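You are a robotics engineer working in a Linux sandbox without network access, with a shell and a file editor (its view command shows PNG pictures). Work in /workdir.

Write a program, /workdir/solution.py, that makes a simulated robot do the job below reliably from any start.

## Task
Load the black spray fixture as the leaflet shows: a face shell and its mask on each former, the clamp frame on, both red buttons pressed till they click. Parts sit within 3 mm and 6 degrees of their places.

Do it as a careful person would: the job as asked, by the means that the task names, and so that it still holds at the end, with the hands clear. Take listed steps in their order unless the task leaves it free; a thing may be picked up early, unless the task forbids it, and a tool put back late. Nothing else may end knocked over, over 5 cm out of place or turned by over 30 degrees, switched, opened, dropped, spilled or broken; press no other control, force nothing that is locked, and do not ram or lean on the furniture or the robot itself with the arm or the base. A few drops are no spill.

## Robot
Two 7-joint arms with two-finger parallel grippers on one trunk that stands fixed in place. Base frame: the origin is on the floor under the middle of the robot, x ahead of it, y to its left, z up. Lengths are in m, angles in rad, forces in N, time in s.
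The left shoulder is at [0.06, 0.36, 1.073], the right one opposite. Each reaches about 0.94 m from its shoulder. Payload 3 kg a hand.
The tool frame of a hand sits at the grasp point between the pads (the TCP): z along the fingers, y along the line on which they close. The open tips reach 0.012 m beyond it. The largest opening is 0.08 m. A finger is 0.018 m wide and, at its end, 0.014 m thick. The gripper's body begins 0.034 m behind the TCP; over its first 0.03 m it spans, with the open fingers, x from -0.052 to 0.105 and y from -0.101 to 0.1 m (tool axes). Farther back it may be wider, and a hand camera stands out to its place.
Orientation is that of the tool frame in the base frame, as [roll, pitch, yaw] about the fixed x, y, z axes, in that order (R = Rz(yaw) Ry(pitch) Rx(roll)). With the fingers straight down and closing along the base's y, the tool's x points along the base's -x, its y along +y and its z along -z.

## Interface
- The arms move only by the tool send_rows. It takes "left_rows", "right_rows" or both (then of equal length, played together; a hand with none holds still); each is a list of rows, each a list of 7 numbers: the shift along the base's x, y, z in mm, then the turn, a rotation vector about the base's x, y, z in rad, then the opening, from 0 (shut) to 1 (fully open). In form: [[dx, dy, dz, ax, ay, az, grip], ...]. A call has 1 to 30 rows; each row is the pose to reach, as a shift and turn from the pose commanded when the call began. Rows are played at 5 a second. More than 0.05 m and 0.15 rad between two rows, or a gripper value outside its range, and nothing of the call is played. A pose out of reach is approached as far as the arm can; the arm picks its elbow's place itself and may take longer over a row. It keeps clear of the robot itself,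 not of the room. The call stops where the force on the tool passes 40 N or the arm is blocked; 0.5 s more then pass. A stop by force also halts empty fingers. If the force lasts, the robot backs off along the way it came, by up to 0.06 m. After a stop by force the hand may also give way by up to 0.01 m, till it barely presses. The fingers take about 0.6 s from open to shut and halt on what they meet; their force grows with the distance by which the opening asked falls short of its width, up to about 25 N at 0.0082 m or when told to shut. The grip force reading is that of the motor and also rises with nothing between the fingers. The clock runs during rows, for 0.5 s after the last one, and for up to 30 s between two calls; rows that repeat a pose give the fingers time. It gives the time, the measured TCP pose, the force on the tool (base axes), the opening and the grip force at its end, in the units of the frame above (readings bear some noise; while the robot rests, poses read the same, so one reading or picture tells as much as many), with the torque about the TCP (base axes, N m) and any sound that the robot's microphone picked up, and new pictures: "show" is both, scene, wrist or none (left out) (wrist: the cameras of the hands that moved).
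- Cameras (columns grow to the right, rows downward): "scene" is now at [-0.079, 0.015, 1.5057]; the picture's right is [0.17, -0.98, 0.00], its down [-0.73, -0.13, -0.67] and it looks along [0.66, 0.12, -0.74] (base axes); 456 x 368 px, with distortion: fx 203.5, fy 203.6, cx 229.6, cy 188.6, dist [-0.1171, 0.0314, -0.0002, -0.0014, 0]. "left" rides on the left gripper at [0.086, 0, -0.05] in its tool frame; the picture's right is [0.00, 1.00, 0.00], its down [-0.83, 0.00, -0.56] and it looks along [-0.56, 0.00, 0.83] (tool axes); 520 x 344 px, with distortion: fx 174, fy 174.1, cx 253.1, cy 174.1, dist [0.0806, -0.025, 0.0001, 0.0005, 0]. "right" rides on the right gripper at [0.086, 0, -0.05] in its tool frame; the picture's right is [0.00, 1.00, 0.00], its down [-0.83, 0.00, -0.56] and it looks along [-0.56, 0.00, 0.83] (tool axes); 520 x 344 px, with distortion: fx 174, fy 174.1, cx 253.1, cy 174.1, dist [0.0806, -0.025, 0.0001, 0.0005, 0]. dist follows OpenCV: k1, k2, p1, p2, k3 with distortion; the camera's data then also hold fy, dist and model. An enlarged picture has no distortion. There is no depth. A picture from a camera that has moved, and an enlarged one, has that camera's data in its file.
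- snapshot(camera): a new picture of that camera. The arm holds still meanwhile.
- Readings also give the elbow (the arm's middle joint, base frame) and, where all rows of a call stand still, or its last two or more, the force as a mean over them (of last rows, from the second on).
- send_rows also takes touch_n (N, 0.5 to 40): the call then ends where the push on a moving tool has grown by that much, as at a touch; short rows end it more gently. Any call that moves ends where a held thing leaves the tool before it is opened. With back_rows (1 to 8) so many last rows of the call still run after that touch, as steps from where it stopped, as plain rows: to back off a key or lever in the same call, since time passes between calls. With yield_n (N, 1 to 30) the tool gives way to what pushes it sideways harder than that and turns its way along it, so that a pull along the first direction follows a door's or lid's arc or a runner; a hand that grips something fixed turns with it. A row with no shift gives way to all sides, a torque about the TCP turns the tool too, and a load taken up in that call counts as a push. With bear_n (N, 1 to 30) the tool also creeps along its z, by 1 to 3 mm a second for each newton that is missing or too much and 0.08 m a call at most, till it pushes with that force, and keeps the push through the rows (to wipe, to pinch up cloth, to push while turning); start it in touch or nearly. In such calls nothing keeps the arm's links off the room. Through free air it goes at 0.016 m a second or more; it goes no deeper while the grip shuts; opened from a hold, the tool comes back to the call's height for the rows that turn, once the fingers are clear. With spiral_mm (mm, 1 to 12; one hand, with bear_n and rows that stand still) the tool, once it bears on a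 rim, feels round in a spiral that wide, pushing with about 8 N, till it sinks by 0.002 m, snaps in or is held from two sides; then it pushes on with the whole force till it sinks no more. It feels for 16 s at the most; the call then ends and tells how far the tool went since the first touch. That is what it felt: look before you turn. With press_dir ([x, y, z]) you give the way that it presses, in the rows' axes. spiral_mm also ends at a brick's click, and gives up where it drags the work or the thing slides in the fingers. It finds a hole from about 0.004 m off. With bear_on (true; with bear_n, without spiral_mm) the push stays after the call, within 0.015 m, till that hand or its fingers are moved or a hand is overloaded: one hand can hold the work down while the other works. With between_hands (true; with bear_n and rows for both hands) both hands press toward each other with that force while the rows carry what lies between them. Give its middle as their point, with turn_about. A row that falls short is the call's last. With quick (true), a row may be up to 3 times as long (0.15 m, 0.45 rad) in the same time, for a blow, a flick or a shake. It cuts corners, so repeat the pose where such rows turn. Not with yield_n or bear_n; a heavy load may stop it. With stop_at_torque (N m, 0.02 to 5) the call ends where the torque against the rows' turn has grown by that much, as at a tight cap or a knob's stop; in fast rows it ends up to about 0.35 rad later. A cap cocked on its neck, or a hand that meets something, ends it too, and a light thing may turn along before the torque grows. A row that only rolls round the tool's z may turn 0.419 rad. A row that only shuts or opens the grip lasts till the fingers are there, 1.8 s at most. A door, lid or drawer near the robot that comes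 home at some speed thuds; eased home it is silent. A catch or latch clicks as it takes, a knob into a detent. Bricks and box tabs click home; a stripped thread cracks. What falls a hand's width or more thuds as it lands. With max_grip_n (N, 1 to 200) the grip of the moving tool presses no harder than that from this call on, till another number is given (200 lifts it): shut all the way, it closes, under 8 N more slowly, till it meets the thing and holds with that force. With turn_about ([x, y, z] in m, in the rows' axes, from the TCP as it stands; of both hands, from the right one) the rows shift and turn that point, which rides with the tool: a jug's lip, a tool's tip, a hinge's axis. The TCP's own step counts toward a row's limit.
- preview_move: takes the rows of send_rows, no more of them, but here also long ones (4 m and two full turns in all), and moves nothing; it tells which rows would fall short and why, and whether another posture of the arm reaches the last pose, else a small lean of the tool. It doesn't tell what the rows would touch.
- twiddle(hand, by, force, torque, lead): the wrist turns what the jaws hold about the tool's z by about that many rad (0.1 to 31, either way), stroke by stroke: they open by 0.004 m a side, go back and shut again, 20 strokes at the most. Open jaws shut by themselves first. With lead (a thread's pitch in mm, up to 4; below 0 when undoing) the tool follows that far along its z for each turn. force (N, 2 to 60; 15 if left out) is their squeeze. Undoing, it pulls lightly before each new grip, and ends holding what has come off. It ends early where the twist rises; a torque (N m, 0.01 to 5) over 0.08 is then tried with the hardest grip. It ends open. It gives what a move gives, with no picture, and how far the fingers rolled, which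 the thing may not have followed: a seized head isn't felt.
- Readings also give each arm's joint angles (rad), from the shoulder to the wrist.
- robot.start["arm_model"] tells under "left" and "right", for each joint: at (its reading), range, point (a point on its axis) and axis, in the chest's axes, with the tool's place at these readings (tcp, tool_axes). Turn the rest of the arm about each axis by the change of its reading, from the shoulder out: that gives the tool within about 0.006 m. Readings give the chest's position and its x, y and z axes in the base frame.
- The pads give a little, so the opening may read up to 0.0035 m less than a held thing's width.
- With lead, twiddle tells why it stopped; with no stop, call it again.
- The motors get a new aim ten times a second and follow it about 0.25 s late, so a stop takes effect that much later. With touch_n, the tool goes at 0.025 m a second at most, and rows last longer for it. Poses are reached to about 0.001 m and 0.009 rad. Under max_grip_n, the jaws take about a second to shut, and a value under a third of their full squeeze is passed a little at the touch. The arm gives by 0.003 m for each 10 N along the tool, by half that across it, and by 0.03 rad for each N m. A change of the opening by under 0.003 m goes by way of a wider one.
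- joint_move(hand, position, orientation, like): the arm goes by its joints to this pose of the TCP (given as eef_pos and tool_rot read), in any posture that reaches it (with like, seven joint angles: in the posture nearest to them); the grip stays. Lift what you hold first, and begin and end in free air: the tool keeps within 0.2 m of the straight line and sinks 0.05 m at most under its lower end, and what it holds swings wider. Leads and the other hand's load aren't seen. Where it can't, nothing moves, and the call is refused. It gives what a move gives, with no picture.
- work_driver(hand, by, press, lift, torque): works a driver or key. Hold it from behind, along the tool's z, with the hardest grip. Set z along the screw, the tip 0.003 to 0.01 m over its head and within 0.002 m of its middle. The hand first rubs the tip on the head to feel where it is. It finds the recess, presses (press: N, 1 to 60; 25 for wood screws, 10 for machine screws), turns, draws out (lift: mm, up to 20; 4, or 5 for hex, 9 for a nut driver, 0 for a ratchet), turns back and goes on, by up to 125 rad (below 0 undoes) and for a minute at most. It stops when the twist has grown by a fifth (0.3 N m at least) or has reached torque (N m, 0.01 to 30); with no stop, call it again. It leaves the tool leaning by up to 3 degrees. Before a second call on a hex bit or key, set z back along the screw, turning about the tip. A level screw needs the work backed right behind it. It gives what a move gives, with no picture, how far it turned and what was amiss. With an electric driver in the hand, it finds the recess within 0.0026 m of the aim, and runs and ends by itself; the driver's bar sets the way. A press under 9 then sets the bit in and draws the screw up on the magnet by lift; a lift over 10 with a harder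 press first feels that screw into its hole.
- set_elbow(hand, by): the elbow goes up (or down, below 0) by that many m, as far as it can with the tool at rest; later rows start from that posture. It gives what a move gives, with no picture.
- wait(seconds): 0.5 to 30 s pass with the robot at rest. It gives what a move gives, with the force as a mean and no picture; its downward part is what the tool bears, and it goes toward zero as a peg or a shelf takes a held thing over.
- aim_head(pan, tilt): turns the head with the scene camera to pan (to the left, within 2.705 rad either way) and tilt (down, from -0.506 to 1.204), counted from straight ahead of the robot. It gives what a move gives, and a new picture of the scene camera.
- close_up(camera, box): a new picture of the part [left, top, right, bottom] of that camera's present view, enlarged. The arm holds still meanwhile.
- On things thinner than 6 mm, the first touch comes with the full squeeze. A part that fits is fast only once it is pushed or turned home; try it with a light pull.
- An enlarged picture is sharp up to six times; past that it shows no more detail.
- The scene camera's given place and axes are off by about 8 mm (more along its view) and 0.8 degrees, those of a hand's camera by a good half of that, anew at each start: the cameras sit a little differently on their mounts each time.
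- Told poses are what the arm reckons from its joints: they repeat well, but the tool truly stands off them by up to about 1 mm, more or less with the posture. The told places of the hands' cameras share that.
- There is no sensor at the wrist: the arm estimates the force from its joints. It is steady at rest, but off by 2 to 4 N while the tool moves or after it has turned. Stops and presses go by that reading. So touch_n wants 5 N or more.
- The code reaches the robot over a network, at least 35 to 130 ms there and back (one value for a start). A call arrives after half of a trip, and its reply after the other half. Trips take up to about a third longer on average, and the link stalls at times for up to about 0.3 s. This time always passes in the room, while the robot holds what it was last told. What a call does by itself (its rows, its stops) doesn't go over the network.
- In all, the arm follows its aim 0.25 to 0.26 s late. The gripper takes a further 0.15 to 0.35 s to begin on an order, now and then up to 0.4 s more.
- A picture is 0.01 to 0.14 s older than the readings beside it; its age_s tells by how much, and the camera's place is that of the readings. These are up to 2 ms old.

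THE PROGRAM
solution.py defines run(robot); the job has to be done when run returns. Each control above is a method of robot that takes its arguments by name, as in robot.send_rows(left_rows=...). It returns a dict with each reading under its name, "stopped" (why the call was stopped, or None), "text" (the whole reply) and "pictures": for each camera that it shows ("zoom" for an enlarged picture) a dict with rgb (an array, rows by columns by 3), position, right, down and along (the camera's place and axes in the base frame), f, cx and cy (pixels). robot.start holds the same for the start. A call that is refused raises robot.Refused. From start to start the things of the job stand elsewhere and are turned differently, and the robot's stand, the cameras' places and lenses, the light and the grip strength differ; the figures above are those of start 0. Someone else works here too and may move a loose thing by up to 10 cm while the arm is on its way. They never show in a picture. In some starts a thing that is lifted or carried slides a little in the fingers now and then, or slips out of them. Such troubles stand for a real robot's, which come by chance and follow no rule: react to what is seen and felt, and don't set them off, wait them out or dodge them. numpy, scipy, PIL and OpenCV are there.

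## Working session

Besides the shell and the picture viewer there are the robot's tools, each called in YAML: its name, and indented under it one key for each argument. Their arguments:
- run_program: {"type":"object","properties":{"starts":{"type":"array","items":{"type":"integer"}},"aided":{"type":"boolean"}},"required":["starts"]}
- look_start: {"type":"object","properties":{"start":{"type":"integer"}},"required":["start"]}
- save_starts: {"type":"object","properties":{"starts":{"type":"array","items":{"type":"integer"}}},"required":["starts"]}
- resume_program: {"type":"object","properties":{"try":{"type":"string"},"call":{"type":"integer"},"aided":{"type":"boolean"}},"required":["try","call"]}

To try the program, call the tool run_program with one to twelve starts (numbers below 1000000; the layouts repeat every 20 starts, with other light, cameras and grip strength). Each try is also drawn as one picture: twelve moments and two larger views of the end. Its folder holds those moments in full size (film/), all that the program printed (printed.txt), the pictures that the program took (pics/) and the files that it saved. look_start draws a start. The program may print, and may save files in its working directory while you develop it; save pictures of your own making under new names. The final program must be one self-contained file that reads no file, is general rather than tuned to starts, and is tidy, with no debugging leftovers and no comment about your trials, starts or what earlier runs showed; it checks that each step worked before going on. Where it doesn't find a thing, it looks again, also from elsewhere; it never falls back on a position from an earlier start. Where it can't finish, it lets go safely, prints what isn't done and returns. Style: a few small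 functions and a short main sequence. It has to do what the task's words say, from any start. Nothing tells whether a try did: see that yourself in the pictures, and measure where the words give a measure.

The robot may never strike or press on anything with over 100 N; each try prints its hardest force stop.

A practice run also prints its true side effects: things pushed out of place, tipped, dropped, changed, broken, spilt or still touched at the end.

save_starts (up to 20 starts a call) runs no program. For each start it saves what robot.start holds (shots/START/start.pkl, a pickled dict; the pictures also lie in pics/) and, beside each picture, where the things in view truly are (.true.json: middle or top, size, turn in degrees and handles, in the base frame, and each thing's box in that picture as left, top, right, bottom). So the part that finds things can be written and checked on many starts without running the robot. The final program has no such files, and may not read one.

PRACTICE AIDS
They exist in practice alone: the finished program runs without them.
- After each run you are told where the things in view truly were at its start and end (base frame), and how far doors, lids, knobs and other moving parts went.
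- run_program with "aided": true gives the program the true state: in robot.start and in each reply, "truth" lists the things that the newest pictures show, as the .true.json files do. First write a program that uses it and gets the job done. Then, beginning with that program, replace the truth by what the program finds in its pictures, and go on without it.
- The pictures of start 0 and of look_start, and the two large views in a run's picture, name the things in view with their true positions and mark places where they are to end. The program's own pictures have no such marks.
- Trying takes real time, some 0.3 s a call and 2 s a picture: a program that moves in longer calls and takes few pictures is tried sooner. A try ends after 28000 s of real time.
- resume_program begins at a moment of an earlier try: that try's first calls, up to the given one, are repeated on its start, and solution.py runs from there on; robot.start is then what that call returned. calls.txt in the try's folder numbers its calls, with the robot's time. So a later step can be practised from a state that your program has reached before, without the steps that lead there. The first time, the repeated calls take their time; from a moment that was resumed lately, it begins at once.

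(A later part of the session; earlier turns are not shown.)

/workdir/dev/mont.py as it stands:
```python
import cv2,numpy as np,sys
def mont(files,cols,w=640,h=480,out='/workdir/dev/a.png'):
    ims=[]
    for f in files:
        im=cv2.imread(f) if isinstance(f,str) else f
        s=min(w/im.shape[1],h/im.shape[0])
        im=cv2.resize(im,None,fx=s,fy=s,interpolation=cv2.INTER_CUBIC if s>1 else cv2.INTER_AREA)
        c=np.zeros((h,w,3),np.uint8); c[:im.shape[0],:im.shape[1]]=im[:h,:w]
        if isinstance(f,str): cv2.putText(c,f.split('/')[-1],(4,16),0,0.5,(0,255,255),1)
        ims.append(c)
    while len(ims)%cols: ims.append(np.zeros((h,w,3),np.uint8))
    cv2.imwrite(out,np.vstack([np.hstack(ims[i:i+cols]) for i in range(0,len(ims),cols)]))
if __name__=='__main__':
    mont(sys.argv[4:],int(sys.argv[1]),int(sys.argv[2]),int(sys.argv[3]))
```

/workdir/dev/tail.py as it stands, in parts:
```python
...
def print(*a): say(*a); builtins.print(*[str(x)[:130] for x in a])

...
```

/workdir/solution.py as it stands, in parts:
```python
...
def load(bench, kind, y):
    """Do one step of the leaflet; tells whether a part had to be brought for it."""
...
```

run_program:
  starts: [610,611,612,613,614,615,616,617,618,619]

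```text
start 610: the program ran to its end; ended at 800 s after 490 calls; force stops 0; side effects: none; picture: runs/045_start610/film.png
truly, at the start (base frame, m): white face shell middle [0.505, -0.209, 0.762], turned -74.0 degrees; brass eye mask middle [0.647, 0.334, 0.765], turned -86.0 degrees; white face shell middle [0.509, -0.276, 0.762], turned -101.0 degrees; brass eye mask middle [0.764, 0.419, 0.765], turned -91.0 degrees; white face shell middle [0.586, -0.203, 0.762], turned -94.0 degrees; steel mouth mask middle [0.646, 0.418, 0.765], turned -92.0 degrees; white face shell middle [0.591, -0.271, 0.762], turned -66.0 degrees; steel mouth mask middle [0.765, 0.335, 0.765], turned -87.0 degrees; blue clamp frame middle [0.708, 0.017, 0.769], turned -94.0 degrees; red clamp button middle [0.721, -0.232, 0.761], turned -112.0 degrees; red clamp button middle [0.72, -0.3, 0.761], turned 153.0 degrees; red stop button of the right fume booth middle [0.508, 0.548, 0.985], slid to -0.0 (shut 0.0, open 0.004); green start button of the right fume booth middle [0.508, 0.554, 0.898], slid to -0.0 (shut 0.0, open 0.004); fan speed knob of the right fume booth middle [0.505, 0.548, 0.82], turned to 0.0 degrees (shut 0.0, open 120.0); small red tray middle [0.368, 0.66, 0.764], turned -86.0 degrees; steel paint mask with 15 windows middle [0.41, 0.4, 0.761], turned -84.0 degrees
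truly, at the end (base frame, m): brass eye mask middle [0.59, 0.152, 0.777], turned -90.0 degrees; white face shell middle [0.589, 0.084, 0.77], turned -90.0 degrees; brass eye mask middle [0.59, 0.084, 0.777], turned -90.0 degrees; steel mouth mask middle [0.59, -0.052, 0.777], turned -90.0 degrees; white face shell middle [0.59, 0.152, 0.77], turned -90.0 degrees; steel mouth mask middle [0.59, 0.016, 0.777], turned -90.0 degrees; blue clamp frame middle [0.59, 0.049, 0.788], turned -90.0 degrees; red clamp button middle [0.59, 0.202, 0.806], turned -97.0 degrees; red clamp button middle [0.59, -0.102, 0.806], turned 153.0 degrees; red stop button of the right fume booth middle [0.508, 0.548, 0.985], slid to -0.0 (shut 0.0, open 0.004); green start button of the right fume booth middle [0.508, 0.554, 0.898], slid to -0.0 (shut 0.0, open 0.004); fan speed knob of the right fume booth middle [0.505, 0.548, 0.82], turned to 0.0 degrees (shut 0.0, open 120.0); steel paint mask with 15 windows middle [0.41, 0.4, 0.761], turned -84.0 degrees; small red tray middle [0.368, 0.66, 0.764], turned -86.0 degrees
truly, parts that move: red stop button of the right fume booth slides from 0 (shut) to 4 (open) mm: -0 at the start, -0 to -0 on the way, -0 at the end; green start button of the right fume booth slides from 0 (shut) to 4 (open) mm: -0 at the start, -0 to -0 on the way, -0 at the end; fan speed knob of the right fume booth turns from 0 (shut) to 120 (open) degrees: 0 at the start, 0 to 0 on the way, 0 at the end
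Trouble: the right arm was stopped (stopped in row 11 (right hand): the held thing left the tool; the commanded pose is now the measured one)
Trouble: the right arm was stopped (stopped in row 18 (right hand): the held thing left the tool; the commanded pose is now the measured one)
Trouble: a red button is not where it was
The fixture is loaded.

start 611: the program ran to its end; ended at 546 s after 383 calls; force stops 0; side effects: none; picture: runs/045_start611/film.png
truly, at the start (base frame, m): white face shell middle [0.507, -0.163, 0.762], turned -81.0 degrees; brass eye mask middle [0.607, 0.36, 0.765], turned -68.0 degrees; white face shell middle [0.495, -0.246, 0.762], turned 74.0 degrees; brass eye mask middle [0.691, 0.478, 0.765], turned -73.0 degrees; white face shell middle [0.589, -0.167, 0.762], turned -101.0 degrees; steel mouth mask middle [0.579, 0.439, 0.765], turned -74.0 degrees; white face shell middle [0.586, -0.235, 0.762], turned -73.0 degrees; steel mouth mask middle [0.719, 0.398, 0.765], turned -69.0 degrees; blue clamp frame middle [0.665, 0.092, 0.769], turned -98.0 degrees; red clamp button middle [0.36, -0.142, 0.761], turned -38.0 degrees; red clamp button middle [0.702, -0.222, 0.761], turned 137.0 degrees; tray of face shells middle [0.548, -0.199, 0.757], turned -93.0 degrees; wooden rest middle [0.665, 0.092, 0.756], turned -98.0 degrees; steel paint mask with 9 windows middle [0.35, 0.2, 0.76], turned -104.0 degrees; masking leaflet middle [0.885, 0.043, 0.883], turned -97.0 degrees
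truly, at the end (base frame, m): white face shell middle [0.539, 0.134, 0.77], turned -90.0 degrees; brass eye mask middle [0.54, 0.202, 0.777], turned -90.0 degrees; white face shell middle [0.539, -0.002, 0.77], turned -91.0 degrees; brass eye mask middle [0.54, 0.134, 0.777], turned -90.0 degrees; white face shell middle [0.539, 0.066, 0.77], turned -90.0 degrees; steel mouth mask middle [0.54, 0.066, 0.777], turned -90.0 degrees; white face shell middle [0.539, 0.202, 0.77], turned -90.0 degrees; steel mouth mask middle [0.54, -0.002, 0.777], turned -90.0 degrees; blue clamp frame middle [0.54, 0.1, 0.788], turned -90.0 degrees; red clamp button middle [0.54, 0.252, 0.806], turned -38.0 degrees; red clamp button middle [0.54, -0.052, 0.808], turned 134.0 degrees; red stop button of the right fume booth middle [0.458, 0.598, 0.985], slid to -0.0 (shut 0.0, open 0.004); green start button of the right fume booth middle [0.458, 0.604, 0.898], slid to -0.0 (shut 0.0, open 0.004); fan speed knob of the right fume booth middle [0.455, 0.598, 0.82], turned to 0.0 degrees (shut 0.0, open 120.0); steel paint mask with 15 windows middle [0.36, 0.45, 0.761], turned -84.0 degrees; small red tray middle [0.318, 0.71, 0.764], turned -86.0 degrees
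truly, parts that move: red stop button of the right fume booth slides from 0 (shut) to 4 (open) mm: -0 at the start, -0 to -0 on the way, -0 at the end; green start button of the right fume booth slides from 0 (shut) to 4 (open) mm: -0 at the start, -0 to -0 on the way, -0 at the end; fan speed knob of the right fume booth turns from 0 (shut) to 120 (open) degrees: 0 at the start, 0 to 0 on the way, 0 at the end
The fixture is loaded.

start 612: the program ran to its end; ended at 667 s after 440 calls; force stops 0; side effects: none; picture: runs/045_start612/film.png
truly, at the start (base frame, m): white face shell middle [0.508, -0.146, 0.762], turned -78.0 degrees; brass eye mask middle [0.617, 0.383, 0.765], turned -101.0 degrees; white face shell middle [0.508, -0.214, 0.762], turned -105.0 degrees; brass eye mask middle [0.743, 0.475, 0.765], turned -87.0 degrees; white face shell middle [0.59, -0.146, 0.762], turned -98.0 degrees; steel mouth mask middle [0.625, 0.465, 0.765], turned -88.0 degrees; white face shell middle [0.605, -0.222, 0.762], turned -118.0 degrees; steel mouth mask middle [0.746, 0.356, 0.765], turned 101.0 degrees; blue clamp frame middle [0.733, 0.13, 0.769], turned -85.0 degrees; red clamp button middle [0.723, -0.145, 0.761], turned 48.0 degrees; red clamp button middle [0.398, -0.175, 0.761], turned -177.0 degrees; tray of face shells middle [0.55, -0.18, 0.757], turned -90.0 degrees; steel paint mask with 9 windows middle [0.4, 0.2, 0.76], turned -104.0 degrees; wooden rest middle [0.733, 0.13, 0.756], turned -85.0 degrees; steel paint mask with 15 windows middle [0.41, 0.45, 0.761], turned -84.0 degrees; red stop button of the right fume booth middle [0.508, 0.598, 0.985], slid to -0.0 (shut 0.0, open 0.004)
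truly, at the end (base frame, m): white face shell middle [0.589, 0.134, 0.77], turned -90.0 degrees; brass eye mask middle [0.59, 0.202, 0.777], turned -90.0 degrees; white face shell middle [0.589, 0.202, 0.77], turned -90.0 degrees; brass eye mask middle [0.59, 0.134, 0.777], turned -90.0 degrees; white face shell middle [0.589, -0.002, 0.77], turned -90.0 degrees; steel mouth mask middle [0.59, -0.002, 0.777], turned -90.0 degrees; white face shell middle [0.589, 0.066, 0.77], turned -91.0 degrees; steel mouth mask middle [0.59, 0.066, 0.777], turned -90.0 degrees; blue clamp frame middle [0.59, 0.1, 0.788], turned -90.0 degrees; red clamp button middle [0.59, -0.052, 0.806], turned 51.0 degrees; red clamp button middle [0.59, 0.252, 0.806], turned -178.0 degrees; green start button of the right fume booth middle [0.508, 0.604, 0.898], slid to -0.0 (shut 0.0, open 0.004); fan speed knob of the right fume booth middle [0.505, 0.598, 0.82], turned to 0.0 degrees (shut 0.0, open 120.0); steel paint mask with 15 windows middle [0.41, 0.45, 0.761], turned -84.0 degrees; small red tray middle [0.368, 0.71, 0.764], turned -86.0 degrees
truly, parts that move: red stop button of the right fume booth slides from 0 (shut) to 4 (open) mm: -0 at the start, -0 to -0 on the way, -0 at the end; green start button of the right fume booth slides from 0 (shut) to 4 (open) mm: -0 at the start, -0 to -0 on the way, -0 at the end; fan speed knob of the right fume booth turns from 0 (shut) to 120 (open) degrees: 0 at the start, 0 to 0 on the way, 0 at the end
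Trouble: the right arm was stopped (stopped in row 5 (right hand): the held thing left the tool; the commanded pose is now the measured one)
Trouble: a red button is not where it was
The fixture is loaded.

start 613: the program ran to its end; ended at 891 s after 514 calls; force stops 0; side effects: none; picture: runs/045_start613/film.png
truly, at the start (base frame, m): white face shell middle [0.308, -0.158, 0.762], turned -84.0 degrees; brass eye mask middle [0.571, 0.36, 0.765], turned -66.0 degrees; white face shell middle [0.301, -0.225, 0.762], turned -111.0 degrees; brass eye mask middle [0.652, 0.48, 0.765], turned -71.0 degrees; white face shell middle [0.39, -0.166, 0.762], turned -104.0 degrees; steel mouth mask middle [0.541, 0.439, 0.765], turned -72.0 degrees; white face shell middle [0.383, -0.234, 0.762], turned -76.0 degrees; steel mouth mask middle [0.682, 0.402, 0.765], turned -67.0 degrees; blue clamp frame middle [0.597, 0.087, 0.769], turned -84.0 degrees; red clamp button middle [0.597, -0.177, 0.761], turned -115.0 degrees; red clamp button middle [0.648, -0.254, 0.761], turned -133.0 degrees; masking leaflet middle [0.822, -0.003, 0.883], turned -88.0 degrees; wooden rest middle [0.597, 0.087, 0.756], turned -84.0 degrees; tray of face shells middle [0.347, -0.196, 0.757], turned -96.0 degrees
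truly, at the end (base frame, m): white face shell middle [0.489, 0.134, 0.77], turned -91.0 degrees; brass eye mask middle [0.49, 0.202, 0.777], turned -90.0 degrees; white face shell middle [0.489, 0.066, 0.77], turned -90.0 degrees; brass eye mask middle [0.49, 0.134, 0.777], turned -90.0 degrees; steel mouth mask middle [0.49, 0.066, 0.777], turned -90.0 degrees; white face shell middle [0.489, 0.202, 0.77], turned -90.0 degrees; steel mouth mask middle [0.49, -0.002, 0.777], turned -90.0 degrees; blue clamp frame middle [0.49, 0.1, 0.788], turned -90.0 degrees; red clamp button middle [0.49, 0.252, 0.808], turned -117.0 degrees; red clamp button middle [0.49, -0.052, 0.806], turned -135.0 degrees; red stop button of the right fume booth middle [0.408, 0.598, 0.985], slid to -0.0 (shut 0.0, open 0.004); green start button of the right fume booth middle [0.408, 0.604, 0.898], slid to -0.0 (shut 0.0, open 0.004); fan speed knob of the right fume booth middle [0.405, 0.598, 0.82], turned to 0.0 degrees (shut 0.0, open 120.0); steel paint mask with 15 windows middle [0.31, 0.45, 0.761], turned -84.0 degrees; small red tray middle [0.268, 0.71, 0.764], turned -86.0 degrees
truly, parts that move: fan speed knob of the right fume booth turns from 0 (shut) to 120 (open) degrees: 0 at the start, 0 to 0 on the way, 0 at the end; red stop button of the right fume booth slides from 0 (shut) to 4 (open) mm: -0 at the start, -0 to -0 on the way, -0 at the end; green start button of the right fume booth slides from 0 (shut) to 4 (open) mm: -0 at the start, -0 to -0 on the way, -0 at the end
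Trouble: a face shell is not where it was
Trouble: the left arm was stopped (stopped in row 19 (left hand): the held thing left the tool; the commanded pose is now the measured one)
Trouble: a finger met something beside the face shell
The fixture is loaded.

start 614: the program ran to its end; ended at 562 s after 379 calls; force stops 1, the hardest at 40 N; side effects: none; picture: runs/045_start614/film.png
truly, at the start (base frame, m): white face shell middle [0.36, -0.15, 0.762], turned -124.0 degrees; brass eye mask middle [0.494, 0.401, 0.765], turned -86.0 degrees; white face shell middle [0.376, -0.231, 0.762], turned -97.0 degrees; brass eye mask middle [0.61, 0.487, 0.765], turned -91.0 degrees; white face shell middle [0.448, -0.152, 0.762], turned -90.0 degrees; steel mouth mask middle [0.492, 0.485, 0.765], turned -92.0 degrees; white face shell middle [0.486, -0.228, 0.762], turned -172.0 degrees; steel mouth mask middle [0.613, 0.387, 0.765], turned 82.0 degrees; blue clamp frame middle [0.622, 0.147, 0.769], turned -98.0 degrees; red clamp button middle [0.649, -0.159, 0.761], turned 160.0 degrees; red clamp button middle [0.556, -0.172, 0.761], turned 89.0 degrees; masking leaflet middle [0.847, 0.055, 0.883], turned -81.0 degrees; wooden rest middle [0.622, 0.147, 0.756], turned -98.0 degrees; tray of face shells middle [0.413, -0.191, 0.757], turned -82.0 degrees
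truly, at the end (base frame, m): white face shell middle [0.489, 0.134, 0.77], turned -90.0 degrees; brass eye mask middle [0.49, 0.202, 0.777], turned -90.0 degrees; white face shell middle [0.489, 0.202, 0.77], turned -90.0 degrees; brass eye mask middle [0.49, 0.134, 0.777], turned -90.0 degrees; steel mouth mask middle [0.49, -0.002, 0.777], turned -90.0 degrees; white face shell middle [0.489, 0.066, 0.77], turned -89.0 degrees; steel mouth mask middle [0.49, 0.066, 0.777], turned -90.0 degrees; blue clamp frame middle [0.49, 0.1, 0.788], turned 90.0 degrees; red clamp button middle [0.49, -0.052, 0.806], turned 160.0 degrees; red clamp button middle [0.49, 0.252, 0.806], turned 91.0 degrees; red stop button of the right fume booth middle [0.408, 0.598, 0.985], slid to -0.0 (shut 0.0, open 0.004); green start button of the right fume booth middle [0.408, 0.604, 0.898], slid to -0.0 (shut 0.0, open 0.004); fan speed knob of the right fume booth middle [0.405, 0.598, 0.82], turned to 0.0 degrees (shut 0.0, open 120.0); steel paint mask with 15 windows middle [0.31, 0.45, 0.761], turned -84.0 degrees; tray of face masks middle [0.552, 0.444, 0.757], turned -89.0 degrees; small red tray middle [0.268, 0.71, 0.764], turned -86.0 degrees
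truly, parts that move: red stop button of the right fume booth slides from 0 (shut) to 4 (open) mm: -0 at the start, -0 to -0 on the way, -0 at the end; green start button of the right fume booth slides from 0 (shut) to 4 (open) mm: -0 at the start, -0 to -0 on the way, -0 at the end; fan speed knob of the right fume booth turns from 0 (shut) to 120 (open) degrees: 0 at the start, 0 to 0 on the way, 0 at the end
The fixture is loaded.

start 615: the program ran to its end; ended at 768 s after 466 calls; force stops 1, the hardest at 60 N; side effects: none; picture: runs/045_start615/film.png
truly, at the start (base frame, m): white face shell middle [0.516, -0.156, 0.762], turned -71.0 degrees; brass eye mask middle [0.608, 0.349, 0.765], turned -87.0 degrees; white face shell middle [0.524, -0.223, 0.762], turned -98.0 degrees; brass eye mask middle [0.726, 0.433, 0.765], turned -92.0 degrees; white face shell middle [0.597, -0.146, 0.762], turned -91.0 degrees; steel mouth mask middle [0.608, 0.433, 0.765], turned -93.0 degrees; white face shell middle [0.605, -0.214, 0.762], turned -63.0 degrees; steel mouth mask middle [0.726, 0.349, 0.765], turned -88.0 degrees; blue clamp frame middle [0.72, 0.109, 0.769], turned -99.0 degrees; red clamp button middle [0.752, -0.116, 0.761], turned 112.0 degrees; red clamp button middle [0.757, -0.181, 0.761], turned -124.0 degrees; wooden rest middle [0.72, 0.109, 0.756], turned -99.0 degrees; steel paint mask with 9 windows middle [0.4, 0.2, 0.76], turned -104.0 degrees; tray of face shells middle [0.561, -0.185, 0.757], turned -83.0 degrees; tray of face masks middle [0.667, 0.391, 0.757], turned -90.0 degrees; masking leaflet middle [0.938, 0.015, 0.883], turned -84.0 degrees
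truly, at the end (base frame, m): white face shell middle [0.589, 0.066, 0.77], turned -90.0 degrees; brass eye mask middle [0.59, 0.202, 0.777], turned -90.0 degrees; white face shell middle [0.589, 0.202, 0.77], turned -90.0 degrees; brass eye mask middle [0.59, 0.134, 0.777], turned -90.0 degrees; white face shell middle [0.589, -0.002, 0.77], turned -90.0 degrees; steel mouth mask middle [0.59, 0.066, 0.777], turned -90.0 degrees; white face shell middle [0.589, 0.134, 0.77], turned -90.0 degrees; steel mouth mask middle [0.59, -0.002, 0.777], turned -90.0 degrees; blue clamp frame middle [0.59, 0.1, 0.788], turned 90.0 degrees; red clamp button middle [0.59, -0.052, 0.808], turned 111.0 degrees; red clamp button middle [0.59, 0.252, 0.806], turned -123.0 degrees; red stop button of the right fume booth middle [0.508, 0.598, 0.985], slid to -0.0 (shut 0.0, open 0.004); green start button of the right fume booth middle [0.508, 0.604, 0.898], slid to -0.0 (shut 0.0, open 0.004); fan speed knob of the right fume booth middle [0.505, 0.598, 0.82], turned to 0.0 degrees (shut 0.0, open 120.0); steel paint mask with 15 windows middle [0.41, 0.45, 0.761], turned -84.0 degrees; small red tray middle [0.368, 0.71, 0.764], turned -86.0 degrees
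truly, parts that move: red stop button of the right fume booth slides from 0 (shut) to 4 (open) mm: -0 at the start, -0 to -0 on the way, -0 at the end; green start button of the right fume booth slides from 0 (shut) to 4 (open) mm: -0 at the start, -0 to -0 on the way, -0 at the end; fan speed knob of the right fume booth turns from 0 (shut) to 120 (open) degrees: 0 at the start, 0 to 0 on the way, 0 at the end
Trouble: a face shell is not where it was
Trouble: the left arm was stopped (stopped in row 22 (left hand): the force on the tool passed its limit at 60 N (the readings are from after the stop); the commanded pose is now the measured one)
The fixture is loaded.

start 616: the program ran to its end; ended at 548 s after 378 calls; force stops 0; side effects: none; picture: runs/045_start616/film.png
truly, at the start (base frame, m): white face shell middle [0.398, -0.155, 0.762], turned -72.0 degrees; brass eye mask middle [0.538, 0.369, 0.765], turned -87.0 degrees; white face shell middle [0.405, -0.223, 0.762], turned -99.0 degrees; brass eye mask middle [0.656, 0.454, 0.765], turned -92.0 degrees; white face shell middle [0.48, -0.146, 0.762], turned -92.0 degrees; steel mouth mask middle [0.538, 0.453, 0.765], turned -93.0 degrees; white face shell middle [0.487, -0.214, 0.762], turned -64.0 degrees; steel mouth mask middle [0.656, 0.37, 0.765], turned -88.0 degrees; blue clamp frame middle [0.627, 0.089, 0.769], turned -88.0 degrees; red clamp button middle [0.665, -0.148, 0.761], turned 15.0 degrees; red clamp button middle [0.612, -0.189, 0.761], turned -180.0 degrees; wooden rest middle [0.627, 0.089, 0.756], turned -88.0 degrees; masking leaflet middle [0.81, -0.055, 0.883], turned -91.0 degrees; tray of face shells middle [0.443, -0.185, 0.757],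 turned -84.0 degrees; tray of face masks middle [0.597, 0.412, 0.757], turned -90.0 degrees
truly, at the end (base frame, m): brass eye mask middle [0.49, 0.202, 0.777], turned -90.0 degrees; white face shell middle [0.489, 0.134, 0.77], turned -90.0 degrees; brass eye mask middle [0.49, 0.134, 0.777], turned -90.0 degrees; steel mouth mask middle [0.49, -0.002, 0.777], turned -90.0 degrees; white face shell middle [0.489, 0.202, 0.77], turned -91.0 degrees; steel mouth mask middle [0.49, 0.066, 0.777], turned -90.0 degrees; blue clamp frame middle [0.49, 0.1, 0.788], turned -90.0 degrees; red clamp button middle [0.49, -0.052, 0.806], turned 14.0 degrees; red clamp button middle [0.49, 0.252, 0.806], turned 175.0 degrees; red stop button of the right fume booth middle [0.408, 0.598, 0.985], slid to -0.0 (shut 0.0, open 0.004); green start button of the right fume booth middle [0.408, 0.604, 0.898], slid to -0.0 (shut 0.0, open 0.004); fan speed knob of the right fume booth middle [0.405, 0.598, 0.82], turned to 0.0 degrees (shut 0.0, open 120.0); steel paint mask with 15 windows middle [0.31, 0.45, 0.761], turned -84.0 degrees; small red tray middle [0.268, 0.71, 0.764], turned -86.0 degrees
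truly, parts that move: green start button of the right fume booth slides from 0 (shut) to 4 (open) mm: -0 at the start, -0 to -0 on the way, -0 at the end; fan speed knob of the right fume booth turns from 0 (shut) to 120 (open) degrees: 0 at the start, 0 to 0 on the way, 0 at the end; red stop button of the right fume booth slides from 0 (shut) to 4 (open) mm: -0 at the start, -0 to -0 on the way, -0 at the end
The fixture is loaded.

start 617: the program ran to its end; ended at 674 s after 414 calls; force stops 0; side effects: none; picture: runs/045_start617/film.png
truly, at the start (base frame, m): white face shell middle [0.475, -0.165, 0.762], turned -1.0 degrees; brass eye mask middle [0.623, 0.358, 0.765], turned -82.0 degrees; white face shell middle [0.458, -0.232, 0.762], turned -105.0 degrees; brass eye mask middle [0.734, 0.452, 0.765], turned -87.0 degrees; white face shell middle [0.54, -0.163, 0.762], turned -98.0 degrees; steel mouth mask middle [0.616, 0.442, 0.765], turned -88.0 degrees; white face shell middle [0.54, -0.232, 0.762], turned -70.0 degrees; steel mouth mask middle [0.741, 0.368, 0.765], turned -83.0 degrees; blue clamp frame middle [0.744, 0.089, 0.769], turned -89.0 degrees; red clamp button middle [0.632, -0.204, 0.761], turned 64.0 degrees; red clamp button middle [0.628, -0.085, 0.761], turned -44.0 degrees; wooden rest middle [0.744, 0.089, 0.756], turned -89.0 degrees; tray of face shells middle [0.5, -0.198, 0.757], turned -90.0 degrees; masking leaflet middle [0.904, -0.036, 0.883], turned -91.0 degrees; steel paint mask with 9 windows middle [0.4, 0.2, 0.76], turned -104.0 degrees; tray of face masks middle [0.679, 0.405, 0.757], turned -85.0 degrees
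truly, at the end (base frame, m): white face shell middle [0.589, 0.202, 0.77], turned -89.0 degrees; brass eye mask middle [0.59, 0.202, 0.777], turned -90.0 degrees; brass eye mask middle [0.59, 0.134, 0.777], turned -90.0 degrees; white face shell middle [0.589, -0.002, 0.77], turned -90.0 degrees; steel mouth mask middle [0.59, -0.002, 0.777], turned -90.0 degrees; white face shell middle [0.589, 0.134, 0.77], turned -90.0 degrees; steel mouth mask middle [0.59, 0.066, 0.777], turned -90.0 degrees; blue clamp frame middle [0.59, 0.1, 0.788], turned -90.0 degrees; red clamp button middle [0.59, -0.052, 0.806], turned 64.0 degrees; red clamp button middle [0.59, 0.252, 0.806], turned 40.0 degrees; red stop button of the right fume booth middle [0.508, 0.598, 0.985], slid to -0.0 (shut 0.0, open 0.004); green start button of the right fume booth middle [0.508, 0.604, 0.898], slid to -0.0 (shut 0.0, open 0.004); steel paint mask with 15 windows middle [0.41, 0.45, 0.761], turned -84.0 degrees; fan speed knob of the right fume booth middle [0.505, 0.598, 0.82], turned to 0.0 degrees (shut 0.0, open 120.0); small red tray middle [0.368, 0.71, 0.764], turned -86.0 degrees
truly, parts that move: red stop button of the right fume booth slides from 0 (shut) to 4 (open) mm: -0 at the start, -0 to -0 on the way, -0 at the end; green start button of the right fume booth slides from 0 (shut) to 4 (open) mm: -0 at the start, -0 to -0 on the way, -0 at the end; fan speed knob of the right fume booth turns from 0 (shut) to 120 (open) degrees: 0 at the start, 0 to 0 on the way, 0 at the end
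Trouble: the left arm was stopped (stopped in row 9 (left hand): the held thing left the tool; the commanded pose is now the measured one)
The fixture is loaded.

start 618: the program ran to its end; ended at 603 s after 404 calls; force stops 0; side effects: none; picture: runs/045_start618/film.png
truly, at the start (base frame, m): white face shell middle [0.458, -0.146, 0.762], turned -78.0 degrees; brass eye mask middle [0.555, 0.404, 0.765], turned -90.0 degrees; white face shell middle [0.458, -0.214, 0.762], turned -105.0 degrees; brass eye mask middle [0.677, 0.482, 0.765], turned -95.0 degrees; white face shell middle [0.54, -0.146, 0.762], turned -98.0 degrees; steel mouth mask middle [0.559, 0.488, 0.765], turned -96.0 degrees; white face shell middle [0.54, -0.214, 0.762], turned -70.0 degrees; steel mouth mask middle [0.673, 0.398, 0.765], turned -91.0 degrees; blue clamp frame middle [0.674, 0.153, 0.769], turned -89.0 degrees; red clamp button middle [0.647, -0.26, 0.761], turned 131.0 degrees; red clamp button middle [0.715, -0.063, 0.761], turned 158.0 degrees; wooden rest middle [0.674, 0.153, 0.756], turned -89.0 degrees; tray of face shells middle [0.5, -0.18, 0.757], turned -90.0 degrees; masking leaflet middle [0.871, -0.003, 0.883], turned -85.0 degrees; steel paint mask with 9 windows middle [0.35, 0.2, 0.76], turned -104.0 degrees; tray of face masks middle [0.616, 0.443, 0.757], turned -93.0 degrees
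truly, at the end (base frame, m): white face shell middle [0.539, 0.066, 0.77], turned -89.0 degrees; brass eye mask middle [0.54, 0.202, 0.777], turned -90.0 degrees; white face shell middle [0.539, 0.202, 0.77], turned -90.0 degrees; brass eye mask middle [0.54, 0.134, 0.777], turned -90.0 degrees; white face shell middle [0.539, -0.002, 0.77], turned -90.0 degrees; steel mouth mask middle [0.54, -0.002, 0.777], turned -90.0 degrees; white face shell middle [0.539, 0.134, 0.77], turned -90.0 degrees; steel mouth mask middle [0.54, 0.066, 0.777], turned -90.0 degrees; blue clamp frame middle [0.54, 0.1, 0.788], turned -90.0 degrees; red clamp button middle [0.54, 0.252, 0.808], turned 129.0 degrees; red clamp button middle [0.54, -0.052, 0.806], turned -179.0 degrees; red stop button of the right fume booth middle [0.458, 0.598, 0.985], slid to -0.0 (shut 0.0, open 0.004); green start button of the right fume booth middle [0.458, 0.604, 0.898], slid to -0.0 (shut 0.0, open 0.004); fan speed knob of the right fume booth middle [0.455, 0.598, 0.82], turned to 0.0 degrees (shut 0.0, open 120.0); steel paint mask with 15 windows middle [0.36, 0.45, 0.761], turned -84.0 degrees; small red tray middle [0.318, 0.71, 0.764], turned -86.0 degrees
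truly, parts that move: red stop button of the right fume booth slides from 0 (shut) to 4 (open) mm: -0 at the start, -0 to -0 on the way, -0 at the end; green start button of the right fume booth slides from 0 (shut) to 4 (open) mm: -0 at the start, -0 to -0 on the way, -0 at the end; fan speed knob of the right fume booth turns from 0 (shut) to 120 (open) degrees: 0 at the start, 0 to 0 on the way, 0 at the end
Trouble: a red button is not where it was
The fixture is loaded.

start 619: the program ran to its end; ended at 848 s after 466 calls; force stops 0; side effects: none; picture: runs/045_start619/film.png
truly, at the start (base frame, m): white face shell middle [0.406, -0.143, 0.762], turned -78.0 degrees; brass eye mask middle [0.538, 0.385, 0.765], turned -100.0 degrees; white face shell middle [0.406, -0.21, 0.762], turned -105.0 degrees; brass eye mask middle [0.671, 0.441, 0.765], turned -105.0 degrees; white face shell middle [0.488, -0.143, 0.762], turned -98.0 degrees; steel mouth mask middle [0.556, 0.466, 0.765], turned -106.0 degrees; white face shell middle [0.488, -0.211, 0.762], turned -70.0 degrees; steel mouth mask middle [0.653, 0.359, 0.765], turned -101.0 degrees; blue clamp frame middle [0.62, 0.1, 0.769], turned -90.0 degrees; red clamp button middle [0.56, -0.036, 0.761], turned 17.0 degrees; red clamp button middle [0.584, -0.14, 0.761], turned 34.0 degrees; tray of face shells middle [0.448, -0.177, 0.757], turned -90.0 degrees; steel paint mask with 9 windows middle [0.3, 0.2, 0.76], turned -104.0 degrees; wooden rest middle [0.62, 0.1, 0.756], turned -90.0 degrees
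truly, at the end (base frame, m): white face shell middle [0.489, 0.066, 0.77], turned -89.0 degrees; brass eye mask middle [0.49, 0.202, 0.777], turned -90.0 degrees; white face shell middle [0.489, 0.202, 0.77], turned -90.0 degrees; brass eye mask middle [0.49, 0.134, 0.777], turned -90.0 degrees; white face shell middle [0.489, -0.002, 0.77], turned -90.0 degrees; steel mouth mask middle [0.49, -0.002, 0.777], turned -90.0 degrees; white face shell middle [0.489, 0.134, 0.77], turned -90.0 degrees; steel mouth mask middle [0.49, 0.066, 0.777], turned -90.0 degrees; blue clamp frame middle [0.491, 0.1, 0.788], turned -90.0 degrees; red clamp button middle [0.49, 0.252, 0.806], turned -167.0 degrees; red clamp button middle [0.49, -0.052, 0.808], turned 34.0 degrees; red stop button of the right fume booth middle [0.408, 0.598, 0.985], slid to -0.0 (shut 0.0, open 0.004); green start button of the right fume booth middle [0.408, 0.604, 0.898], slid to -0.0 (shut 0.0, open 0.004); fan speed knob of the right fume booth middle [0.405, 0.598, 0.82], turned to 0.0 degrees (shut 0.0, open 120.0); steel paint mask with 15 windows middle [0.31, 0.45, 0.761], turned -84.0 degrees; small red tray middle [0.268, 0.71, 0.764], turned -86.0 degrees
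truly, parts that move: red stop button of the right fume booth slides from 0 (shut) to 4 (open) mm: -0 at the start, -0 to -0 on the way, -0 at the end; green start button of the right fume booth slides from 0 (shut) to 4 (open) mm: -0 at the start, -0 to -0 on the way, -0 at the end; fan speed knob of the right fume booth turns from 0 (shut) to 120 (open) degrees: 0 at the start, 0 to 0 on the way, 0 at the end
Trouble: a face shell is not where it was
Trouble: the left arm was stopped (stopped in row 8 (left hand): the held thing left the tool; the commanded pose is now the measured one)
Trouble: the left arm was stopped (stopped in row 11 (left hand): the held thing left the tool; the commanded pose is now the measured one)
The fixture is loaded.
```

```bash
cd /workdir/runs; for s in 614 615; do echo == $s; grep -n -i -B5 -A4 "force\|lean" 045_start$s/calls.txt | cut -c1-200 | head -40; done; grep -il "lean" 045*/calls.txt; ls 045_start615 045_start615/film; ls 045_start615/pics | wc -l; for s in 610 611 612 613 614 615 616 617 618 619; do echo -n "$s snaps: "; grep -ci "snap\|click" 045_start$s/calls.txt; done
```

```text
== 614
== 615
045_start615:
calls.txt
film
film.png
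pics
printed.txt
solution.py

045_start615/film:
00_0s.png
01_18s.png
02_56s.png
03_81s.png
04_112s.png
05_143s.png
06_227s.png
07_302s.png
08_376s.png
09_467s.png
10_667s.png
11_768s.png
406
610 snaps: 0
611 snaps: 0
612 snaps: 0
613 snaps: 0
614 snaps: 0
615 snaps: 0
616 snaps: 0
617 snaps: 0
618 snaps: 0
619 snaps: 0
```

View /workdir/runs/045_start615/film.png

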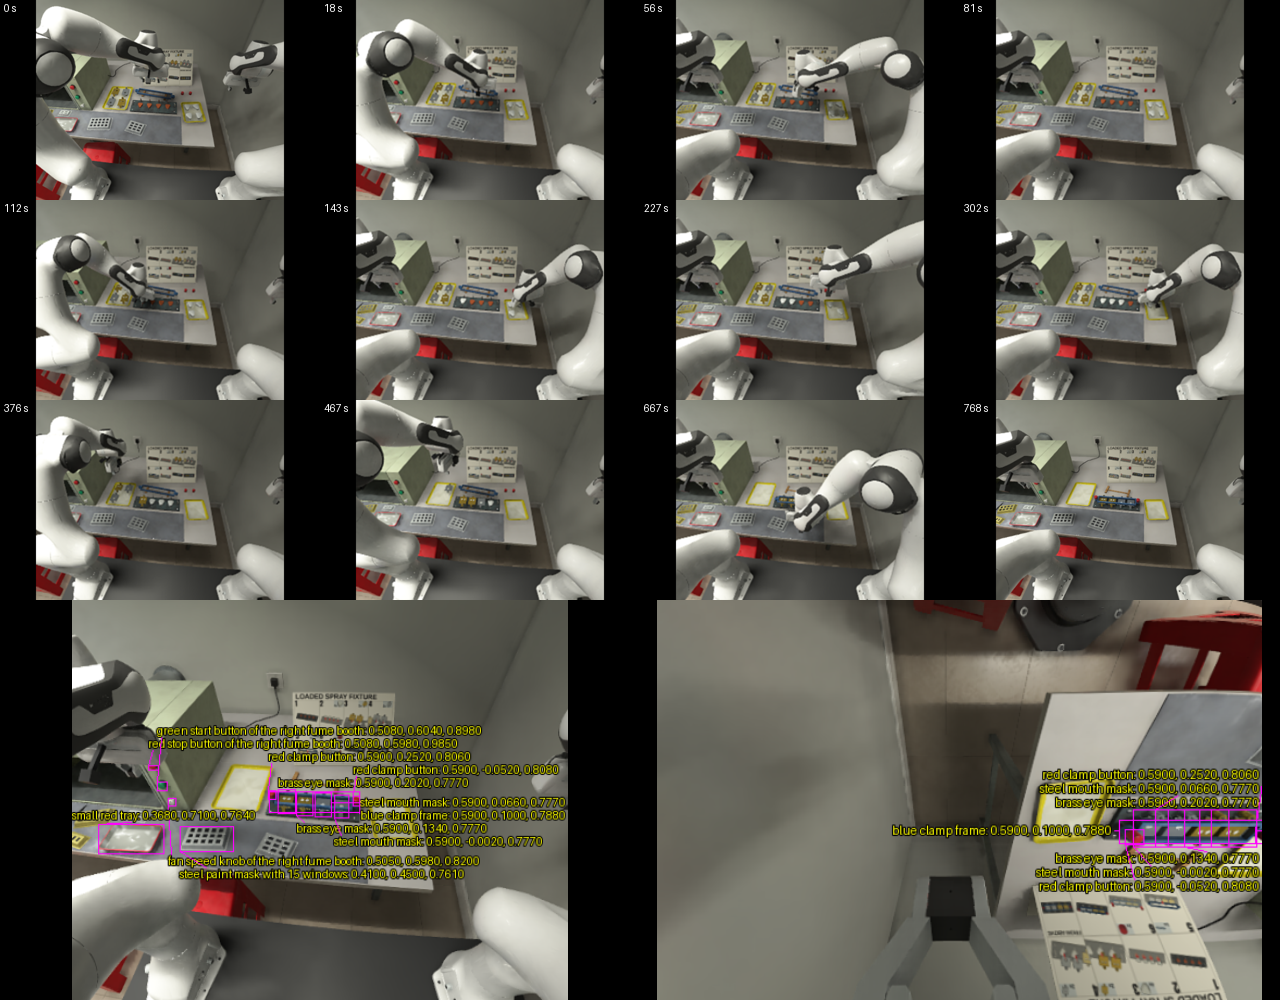

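```bash
cd /workdir/runs/045_start615; head -3 calls.txt; awk '{printf "%s:%s:%s ", $1,$2,substr($4,1,1) substr($4,6,1)} END {print ""}' calls.txt | cut -d' ' -f250-420 | fold -w 200; grep -v "send_rows$\|close_up$\|joint_move$" calls.txt | head; ls pics | tail -150 | grep png | tr '\n' ' ' | cut -c1-1500; cat pics/$(ls pics | grep json | tail -1) | head -c 600
```

```text
1 2.0 s send_rows
2 3.6 s joint_move
3 5.8 s joint_move
250:413.8:c_ 251:413.9:c_ 252:414.1:c_ 253:417.6:sr 254:421.0:j_ 255:422.2:j_ 256:424.2:sr 257:424.3:c_ 258:428.2:sr 259:428.3:c_ 260:430.3:sr 261:432.7:sr 262:434.4:sr 263:439.5:sr 264:442.3:sr 265:4
42.4:c_ 266:443.7:sr 267:444.5:sr 268:446.5:sr 269:449.0:sr 270:450.2:sr 271:451.8:sr 272:451.9:c_ 273:456.3:sr 274:457.9:j_ 275:460.1:j_ 276:460.2:c_ 277:460.4:c_ 278:460.5:c_ 279:460.6:c_ 280:460.7:
c_ 281:460.9:c_ 282:461.0:c_ 283:464.3:sr 284:467.5:j_ 285:469.1:j_ 286:470.9:sr 287:471.0:c_ 288:474.7:sr 289:474.8:c_ 290:476.6:sr 291:479.0:sr 292:480.7:sr 293:485.8:sr 294:488.4:sr 295:488.5:c_ 29
6:489.8:sr 297:491.9:sr 298:494.3:sr 299:496.2:sr 300:497.9:sr 301:498.0:c_ 302:502.5:sr 303:504.2:j_ 304:506.4:j_ 305:506.5:c_ 306:506.7:c_ 307:506.8:c_ 308:506.9:c_ 309:507.0:c_ 310:507.1:c_ 311:507
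.2:c_ 312:510.9:sr 313:513.8:j_ 314:516.0:j_ 315:517.8:sr 316:517.9:c_ 317:518.0:c_ 318:522.5:sr 319:522.7:c_ 320:522.8:c_ 321:525.5:sr 322:528.0:sr 323:529.7:sr 324:535.4:sr 325:536.6:sr 326:538.1:sr
 327:540.7:sr 328:542.4:j_ 329:544.6:j_ 330:544.7:c_ 331:545.1:c_ 332:545.4:c_ 333:545.6:c_ 334:545.8:c_ 335:545.9:c_ 336:546.0:c_ 337:546.1:c_ 338:546.3:c_ 339:546.4:c_ 340:567.4:sr 341:567.6:c_ 342:
570.0:sr 343:570.1:c_ 344:573.6:sr 345:573.7:c_ 346:576.2:sr 347:576.3:c_ 348:596.2:sr 349:597.6:j_ 350:600.0:j_ 351:602.4:sr 352:602.5:c_ 353:602.7:c_ 354:607.5:sr 355:607.6:c_ 356:607.7:c_ 357:610.8
:sr 358:613.2:sr 359:614.5:sr 360:617.7:sr 361:617.9:c_ 362:618.0:c_ 363:619.6:sr 364:620.4:sr 365:621.2:sr 366:622.0:sr 367:622.9:sr 368:624.7:sr 369:627.3:sr 370:628.5:sr 371:630.1:sr 372:630.2:c_ 3
73:630.4:c_ 374:635.7:sr 375:637.3:j_ 376:639.5:j_ 377:639.6:c_ 378:639.8:c_ 379:639.9:c_ 380:640.0:c_ 381:640.1:c_ 382:640.3:c_ 383:640.4:c_ 384:640.8:c_ 385:644.7:sr 386:646.2:j_ 387:648.2:j_ 388:64
9.8:sr 389:649.9:c_ 390:653.0:sr 391:653.1:c_ 392:654.3:sr 393:656.7:sr 394:657.9:sr 395:663.0:sr 396:667.0:sr 397:669.9:sr 398:671.3:sr 399:672.9:sr 400:676.8:sr 401:678.5:j_ 402:680.7:j_ 403:685.3:s
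r 404:685.4:c_ 405:688.6:sr 406:688.7:c_ 407:689.9:sr 408:692.2:sr 409:693.4:sr 410:698.4:sr 411:700.0:sr 412:700.2:c_ 413:701.4:sr 414:703.6:sr 415:704.8:sr 416:706.9:sr 417:708.5:sr 418:708.6:c_ 419
:710.1:sr 420:711.3:sr
7 12.8 s aim_head
315_zoom.png 316_zoom.png 317_zoom.png 318_zoom.png 319_zoom.png 320_zoom.png 326_zoom.png 328_zoom.png 334_zoom.png 341_zoom.png 345_zoom.png 346_zoom.png 347_zoom.png 348_zoom.png 349_zoom.png 350_zoom.png 351_zoom.png 356_zoom.png 357_zoom.png 360_zoom.png 361_zoom.png 371_zoom.png 372_zoom.png 373_zoom.png 374_zoom.png 375_zoom.png 376_zoom.png 377_zoom.png 378_zoom.png 379_zoom.png 380_zoom.png 383_zoom.png 385_zoom.png 387_zoom.png 389_zoom.png 395_zoom.png 396_zoom.png 398_zoom.png 399_zoom.png 404_zoom.png 405_zoom.png 416_zoom.png 417_zoom.png 421_zoom.png 422_zoom.png 423_zoom.png 424_zoom.png 425_zoom.png 426_zoom.png 427_zoom.png 428_zoom.png 433_zoom.png 435_zoom.png 449_zoom.png 451_zoom.png 457_zoom.png 464_zoom.png 473_zoom.png 474_zoom.png 475_zoom.png 476_zoom.png 477_zoom.png 478_zoom.png 479_zoom.png 484_zoom.png 486_zoom.png 492_zoom.png 498_zoom.png 507_zoom.png 508_zoom.png 509_zoom.png 510_zoom.png 511_zoom.png 512_zoom.png 513_zoom.png 
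{"position": [-0.0781, 0.0086, 1.5058], "right": [0.0999, -0.995, 0.0], "down": [-0.7336, -0.0737, -0.6756], "along": [0.6722, 0.0675, -0.7372], "f": 931.7, "cx": 517.6, "cy": 292.4, "age_s": 0.032}
```

```bash
cd /workdir/dev; python3 - <<'E'
import glob,json,cv2,numpy as np
from mont import mont
R='/workdir/runs/045_start615/'
calls=[l.split() for l in open(R+'calls.txt')]; cu=[int(c[0]) for c in calls if c[3]=='close_up']
pics=sorted(glob.glob(R+'pics/*_zoom.png')); print(len(cu),len(pics)); m=dict(zip(cu,pics))
ims=[]
for n in (319,320,330,341,345,352):
    im=cv2.imread(m[n]); cv2.putText(im,'call %d'%n,(8,30),0,1,(0,255,255),2); ims.append(im); print(n,json.load(open(m[n][:-3]+'json'))['position'])
mont(ims,3,520,374)
E
cat > probe.py <<'E'
def run(robot):
    print(robot.start["text"][:1100])
E
cp probe.py ../solution.py
```

```text
199 199
319 [0.7065, 0.0259, 0.8521]
320 [-0.0781, 0.0086, 1.5058]
330 [-0.0782, 0.0086, 1.5058]
341 [0.5534, 0.2447, 1.0011]
345 [0.5809, 0.2325, 1.0011]
352 [0.613, 0.191, 0.9241]
```

View /workdir/dev/a.png

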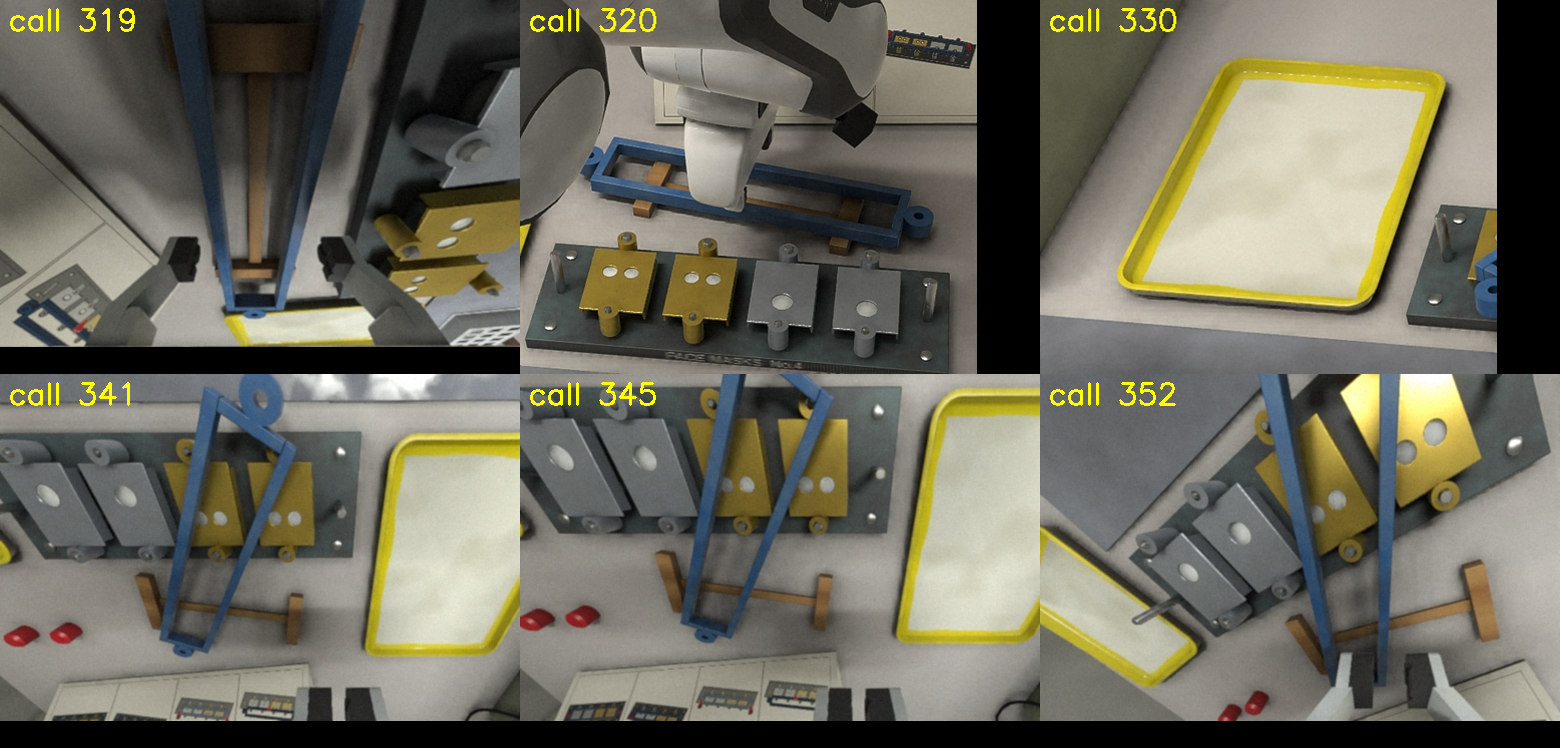

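resume_program:
  try: "045_start615"
  call: 324

```text
start 615: the program ran to its end; ended at 535 s after 0 calls; force stops 1, the hardest at 60 N; side effects: none; picture: runs/046_start615/film.png
truly, at the start (base frame, m): white face shell middle [0.516, -0.156, 0.762], turned -71.0 degrees; brass eye mask middle [0.608, 0.349, 0.765], turned -87.0 degrees; white face shell middle [0.524, -0.223, 0.762], turned -98.0 degrees; brass eye mask middle [0.726, 0.433, 0.765], turned -92.0 degrees; white face shell middle [0.597, -0.146, 0.762], turned -91.0 degrees; steel mouth mask middle [0.608, 0.433, 0.765], turned -93.0 degrees; white face shell middle [0.605, -0.214, 0.762], turned -63.0 degrees; steel mouth mask middle [0.726, 0.349, 0.765], turned -88.0 degrees; blue clamp frame middle [0.72, 0.109, 0.769], turned -99.0 degrees; red clamp button middle [0.752, -0.116, 0.761], turned 112.0 degrees; red clamp button middle [0.757, -0.181, 0.761], turned -124.0 degrees; wooden rest middle [0.72, 0.109, 0.756], turned -99.0 degrees; steel paint mask with 9 windows middle [0.4, 0.2, 0.76], turned -104.0 degrees; tray of face shells middle [0.561, -0.185, 0.757], turned -83.0 degrees; tray of face masks middle [0.667, 0.391, 0.757], turned -90.0 degrees; masking leaflet middle [0.938, 0.015, 0.883], turned -84.0 degrees
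truly, at the end (base frame, m): white face shell middle [0.589, 0.066, 0.771], turned -90.0 degrees; brass eye mask middle [0.59, 0.202, 0.777], turned -90.0 degrees; white face shell middle [0.589, 0.202, 0.77], turned -90.0 degrees; brass eye mask middle [0.59, 0.134, 0.777], turned -90.0 degrees; white face shell middle [0.589, -0.002, 0.77], turned -90.0 degrees; steel mouth mask middle [0.59, 0.066, 0.778], turned -90.0 degrees; white face shell middle [0.589, 0.134, 0.771], turned -90.0 degrees; steel mouth mask middle [0.59, -0.002, 0.777], turned -90.0 degrees; blue clamp frame middle [0.648, 0.119, 0.784], turned 146.0 degrees; red clamp button middle [0.752, -0.116, 0.761], turned 112.0 degrees; red clamp button middle [0.757, -0.181, 0.761], turned -124.0 degrees; wooden rest middle [0.72, 0.109, 0.756], turned -99.0 degrees; steel paint mask with 9 windows middle [0.4, 0.2, 0.76], turned -104.0 degrees; tray of face masks middle [0.667, 0.391, 0.757], turned -90.0 degrees; masking leaflet middle [0.938, 0.015, 0.883], turned -84.0 degrees; tray of face shells middle [0.561, -0.185, 0.757], turned -83.0 degrees
truly, parts that move: red stop button of the right fume booth slides from 0 (shut) to 4 (open) mm: -0 at the start, -0 to -0 on the way, -0 at the end; green start button of the right fume booth slides from 0 (shut) to 4 (open) mm: -0 at the start, -0 to -0 on the way, -0 at the end; fan speed knob of the right fume booth turns from 0 (shut) to 120 (open) degrees: 0 at the start, 0 to 0 on the way, 0 at the end
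clock: 535.4
left_eef_pos: [0.6282, 0.1165, 0.8432]
left_tool_rot: [3.1, 0.016, 2.117]
left_ft_force: [-3.2, -0.5, 5.3]
left_moment: [0.28, -0.27, -0.47]
left_gripper_width: 0.0
left_grasp_force: 18.4
left_joint angles: [0.23, 0.525, 0.18, 1.986, -0.201, 0.607, -0.476]
left_elbow: [0.2791, 0.293, 1.3061]
right_eef_pos: [0.3301, -0.4803, 1.1225]
right_tool_rot: [-3.14, 0.0, 3.142]
right_ft_force: [0.3, 0.5, -1.2]
right_moment: [-0.1, -0.01, -0.18]
right_gripper_width: 0.0499
right_grasp_force: 0.1
right_joint angles: [-0.408, -0.859, -0.007, 2.672, -0.007, 1.326, -0.412]
right_elbow: [-0.11, -0.2871, 1.3421]
left joints allow a turn about the tool's z of: [3.665, -3.316]
chest position: [0.0003, -0.0001, 1.073]
chest axes: [[1.0, -0.0002, -0.0004], [0.0002, 1.0, 0.0002], [0.0004, -0.0002, 1.0]]
head pan, tilt: [0.099, 0.829]
stops so far: 1, the hardest at 60 N
stopped in row 22 (left hand): the force on the tool passed its limit at 60 N (the readings are from after the stop); the commanded pose is now the measured one
```

```bash
cd /workdir/dev; cp bak/solution_045.py ../solution.py
```

```text
(no output)
```

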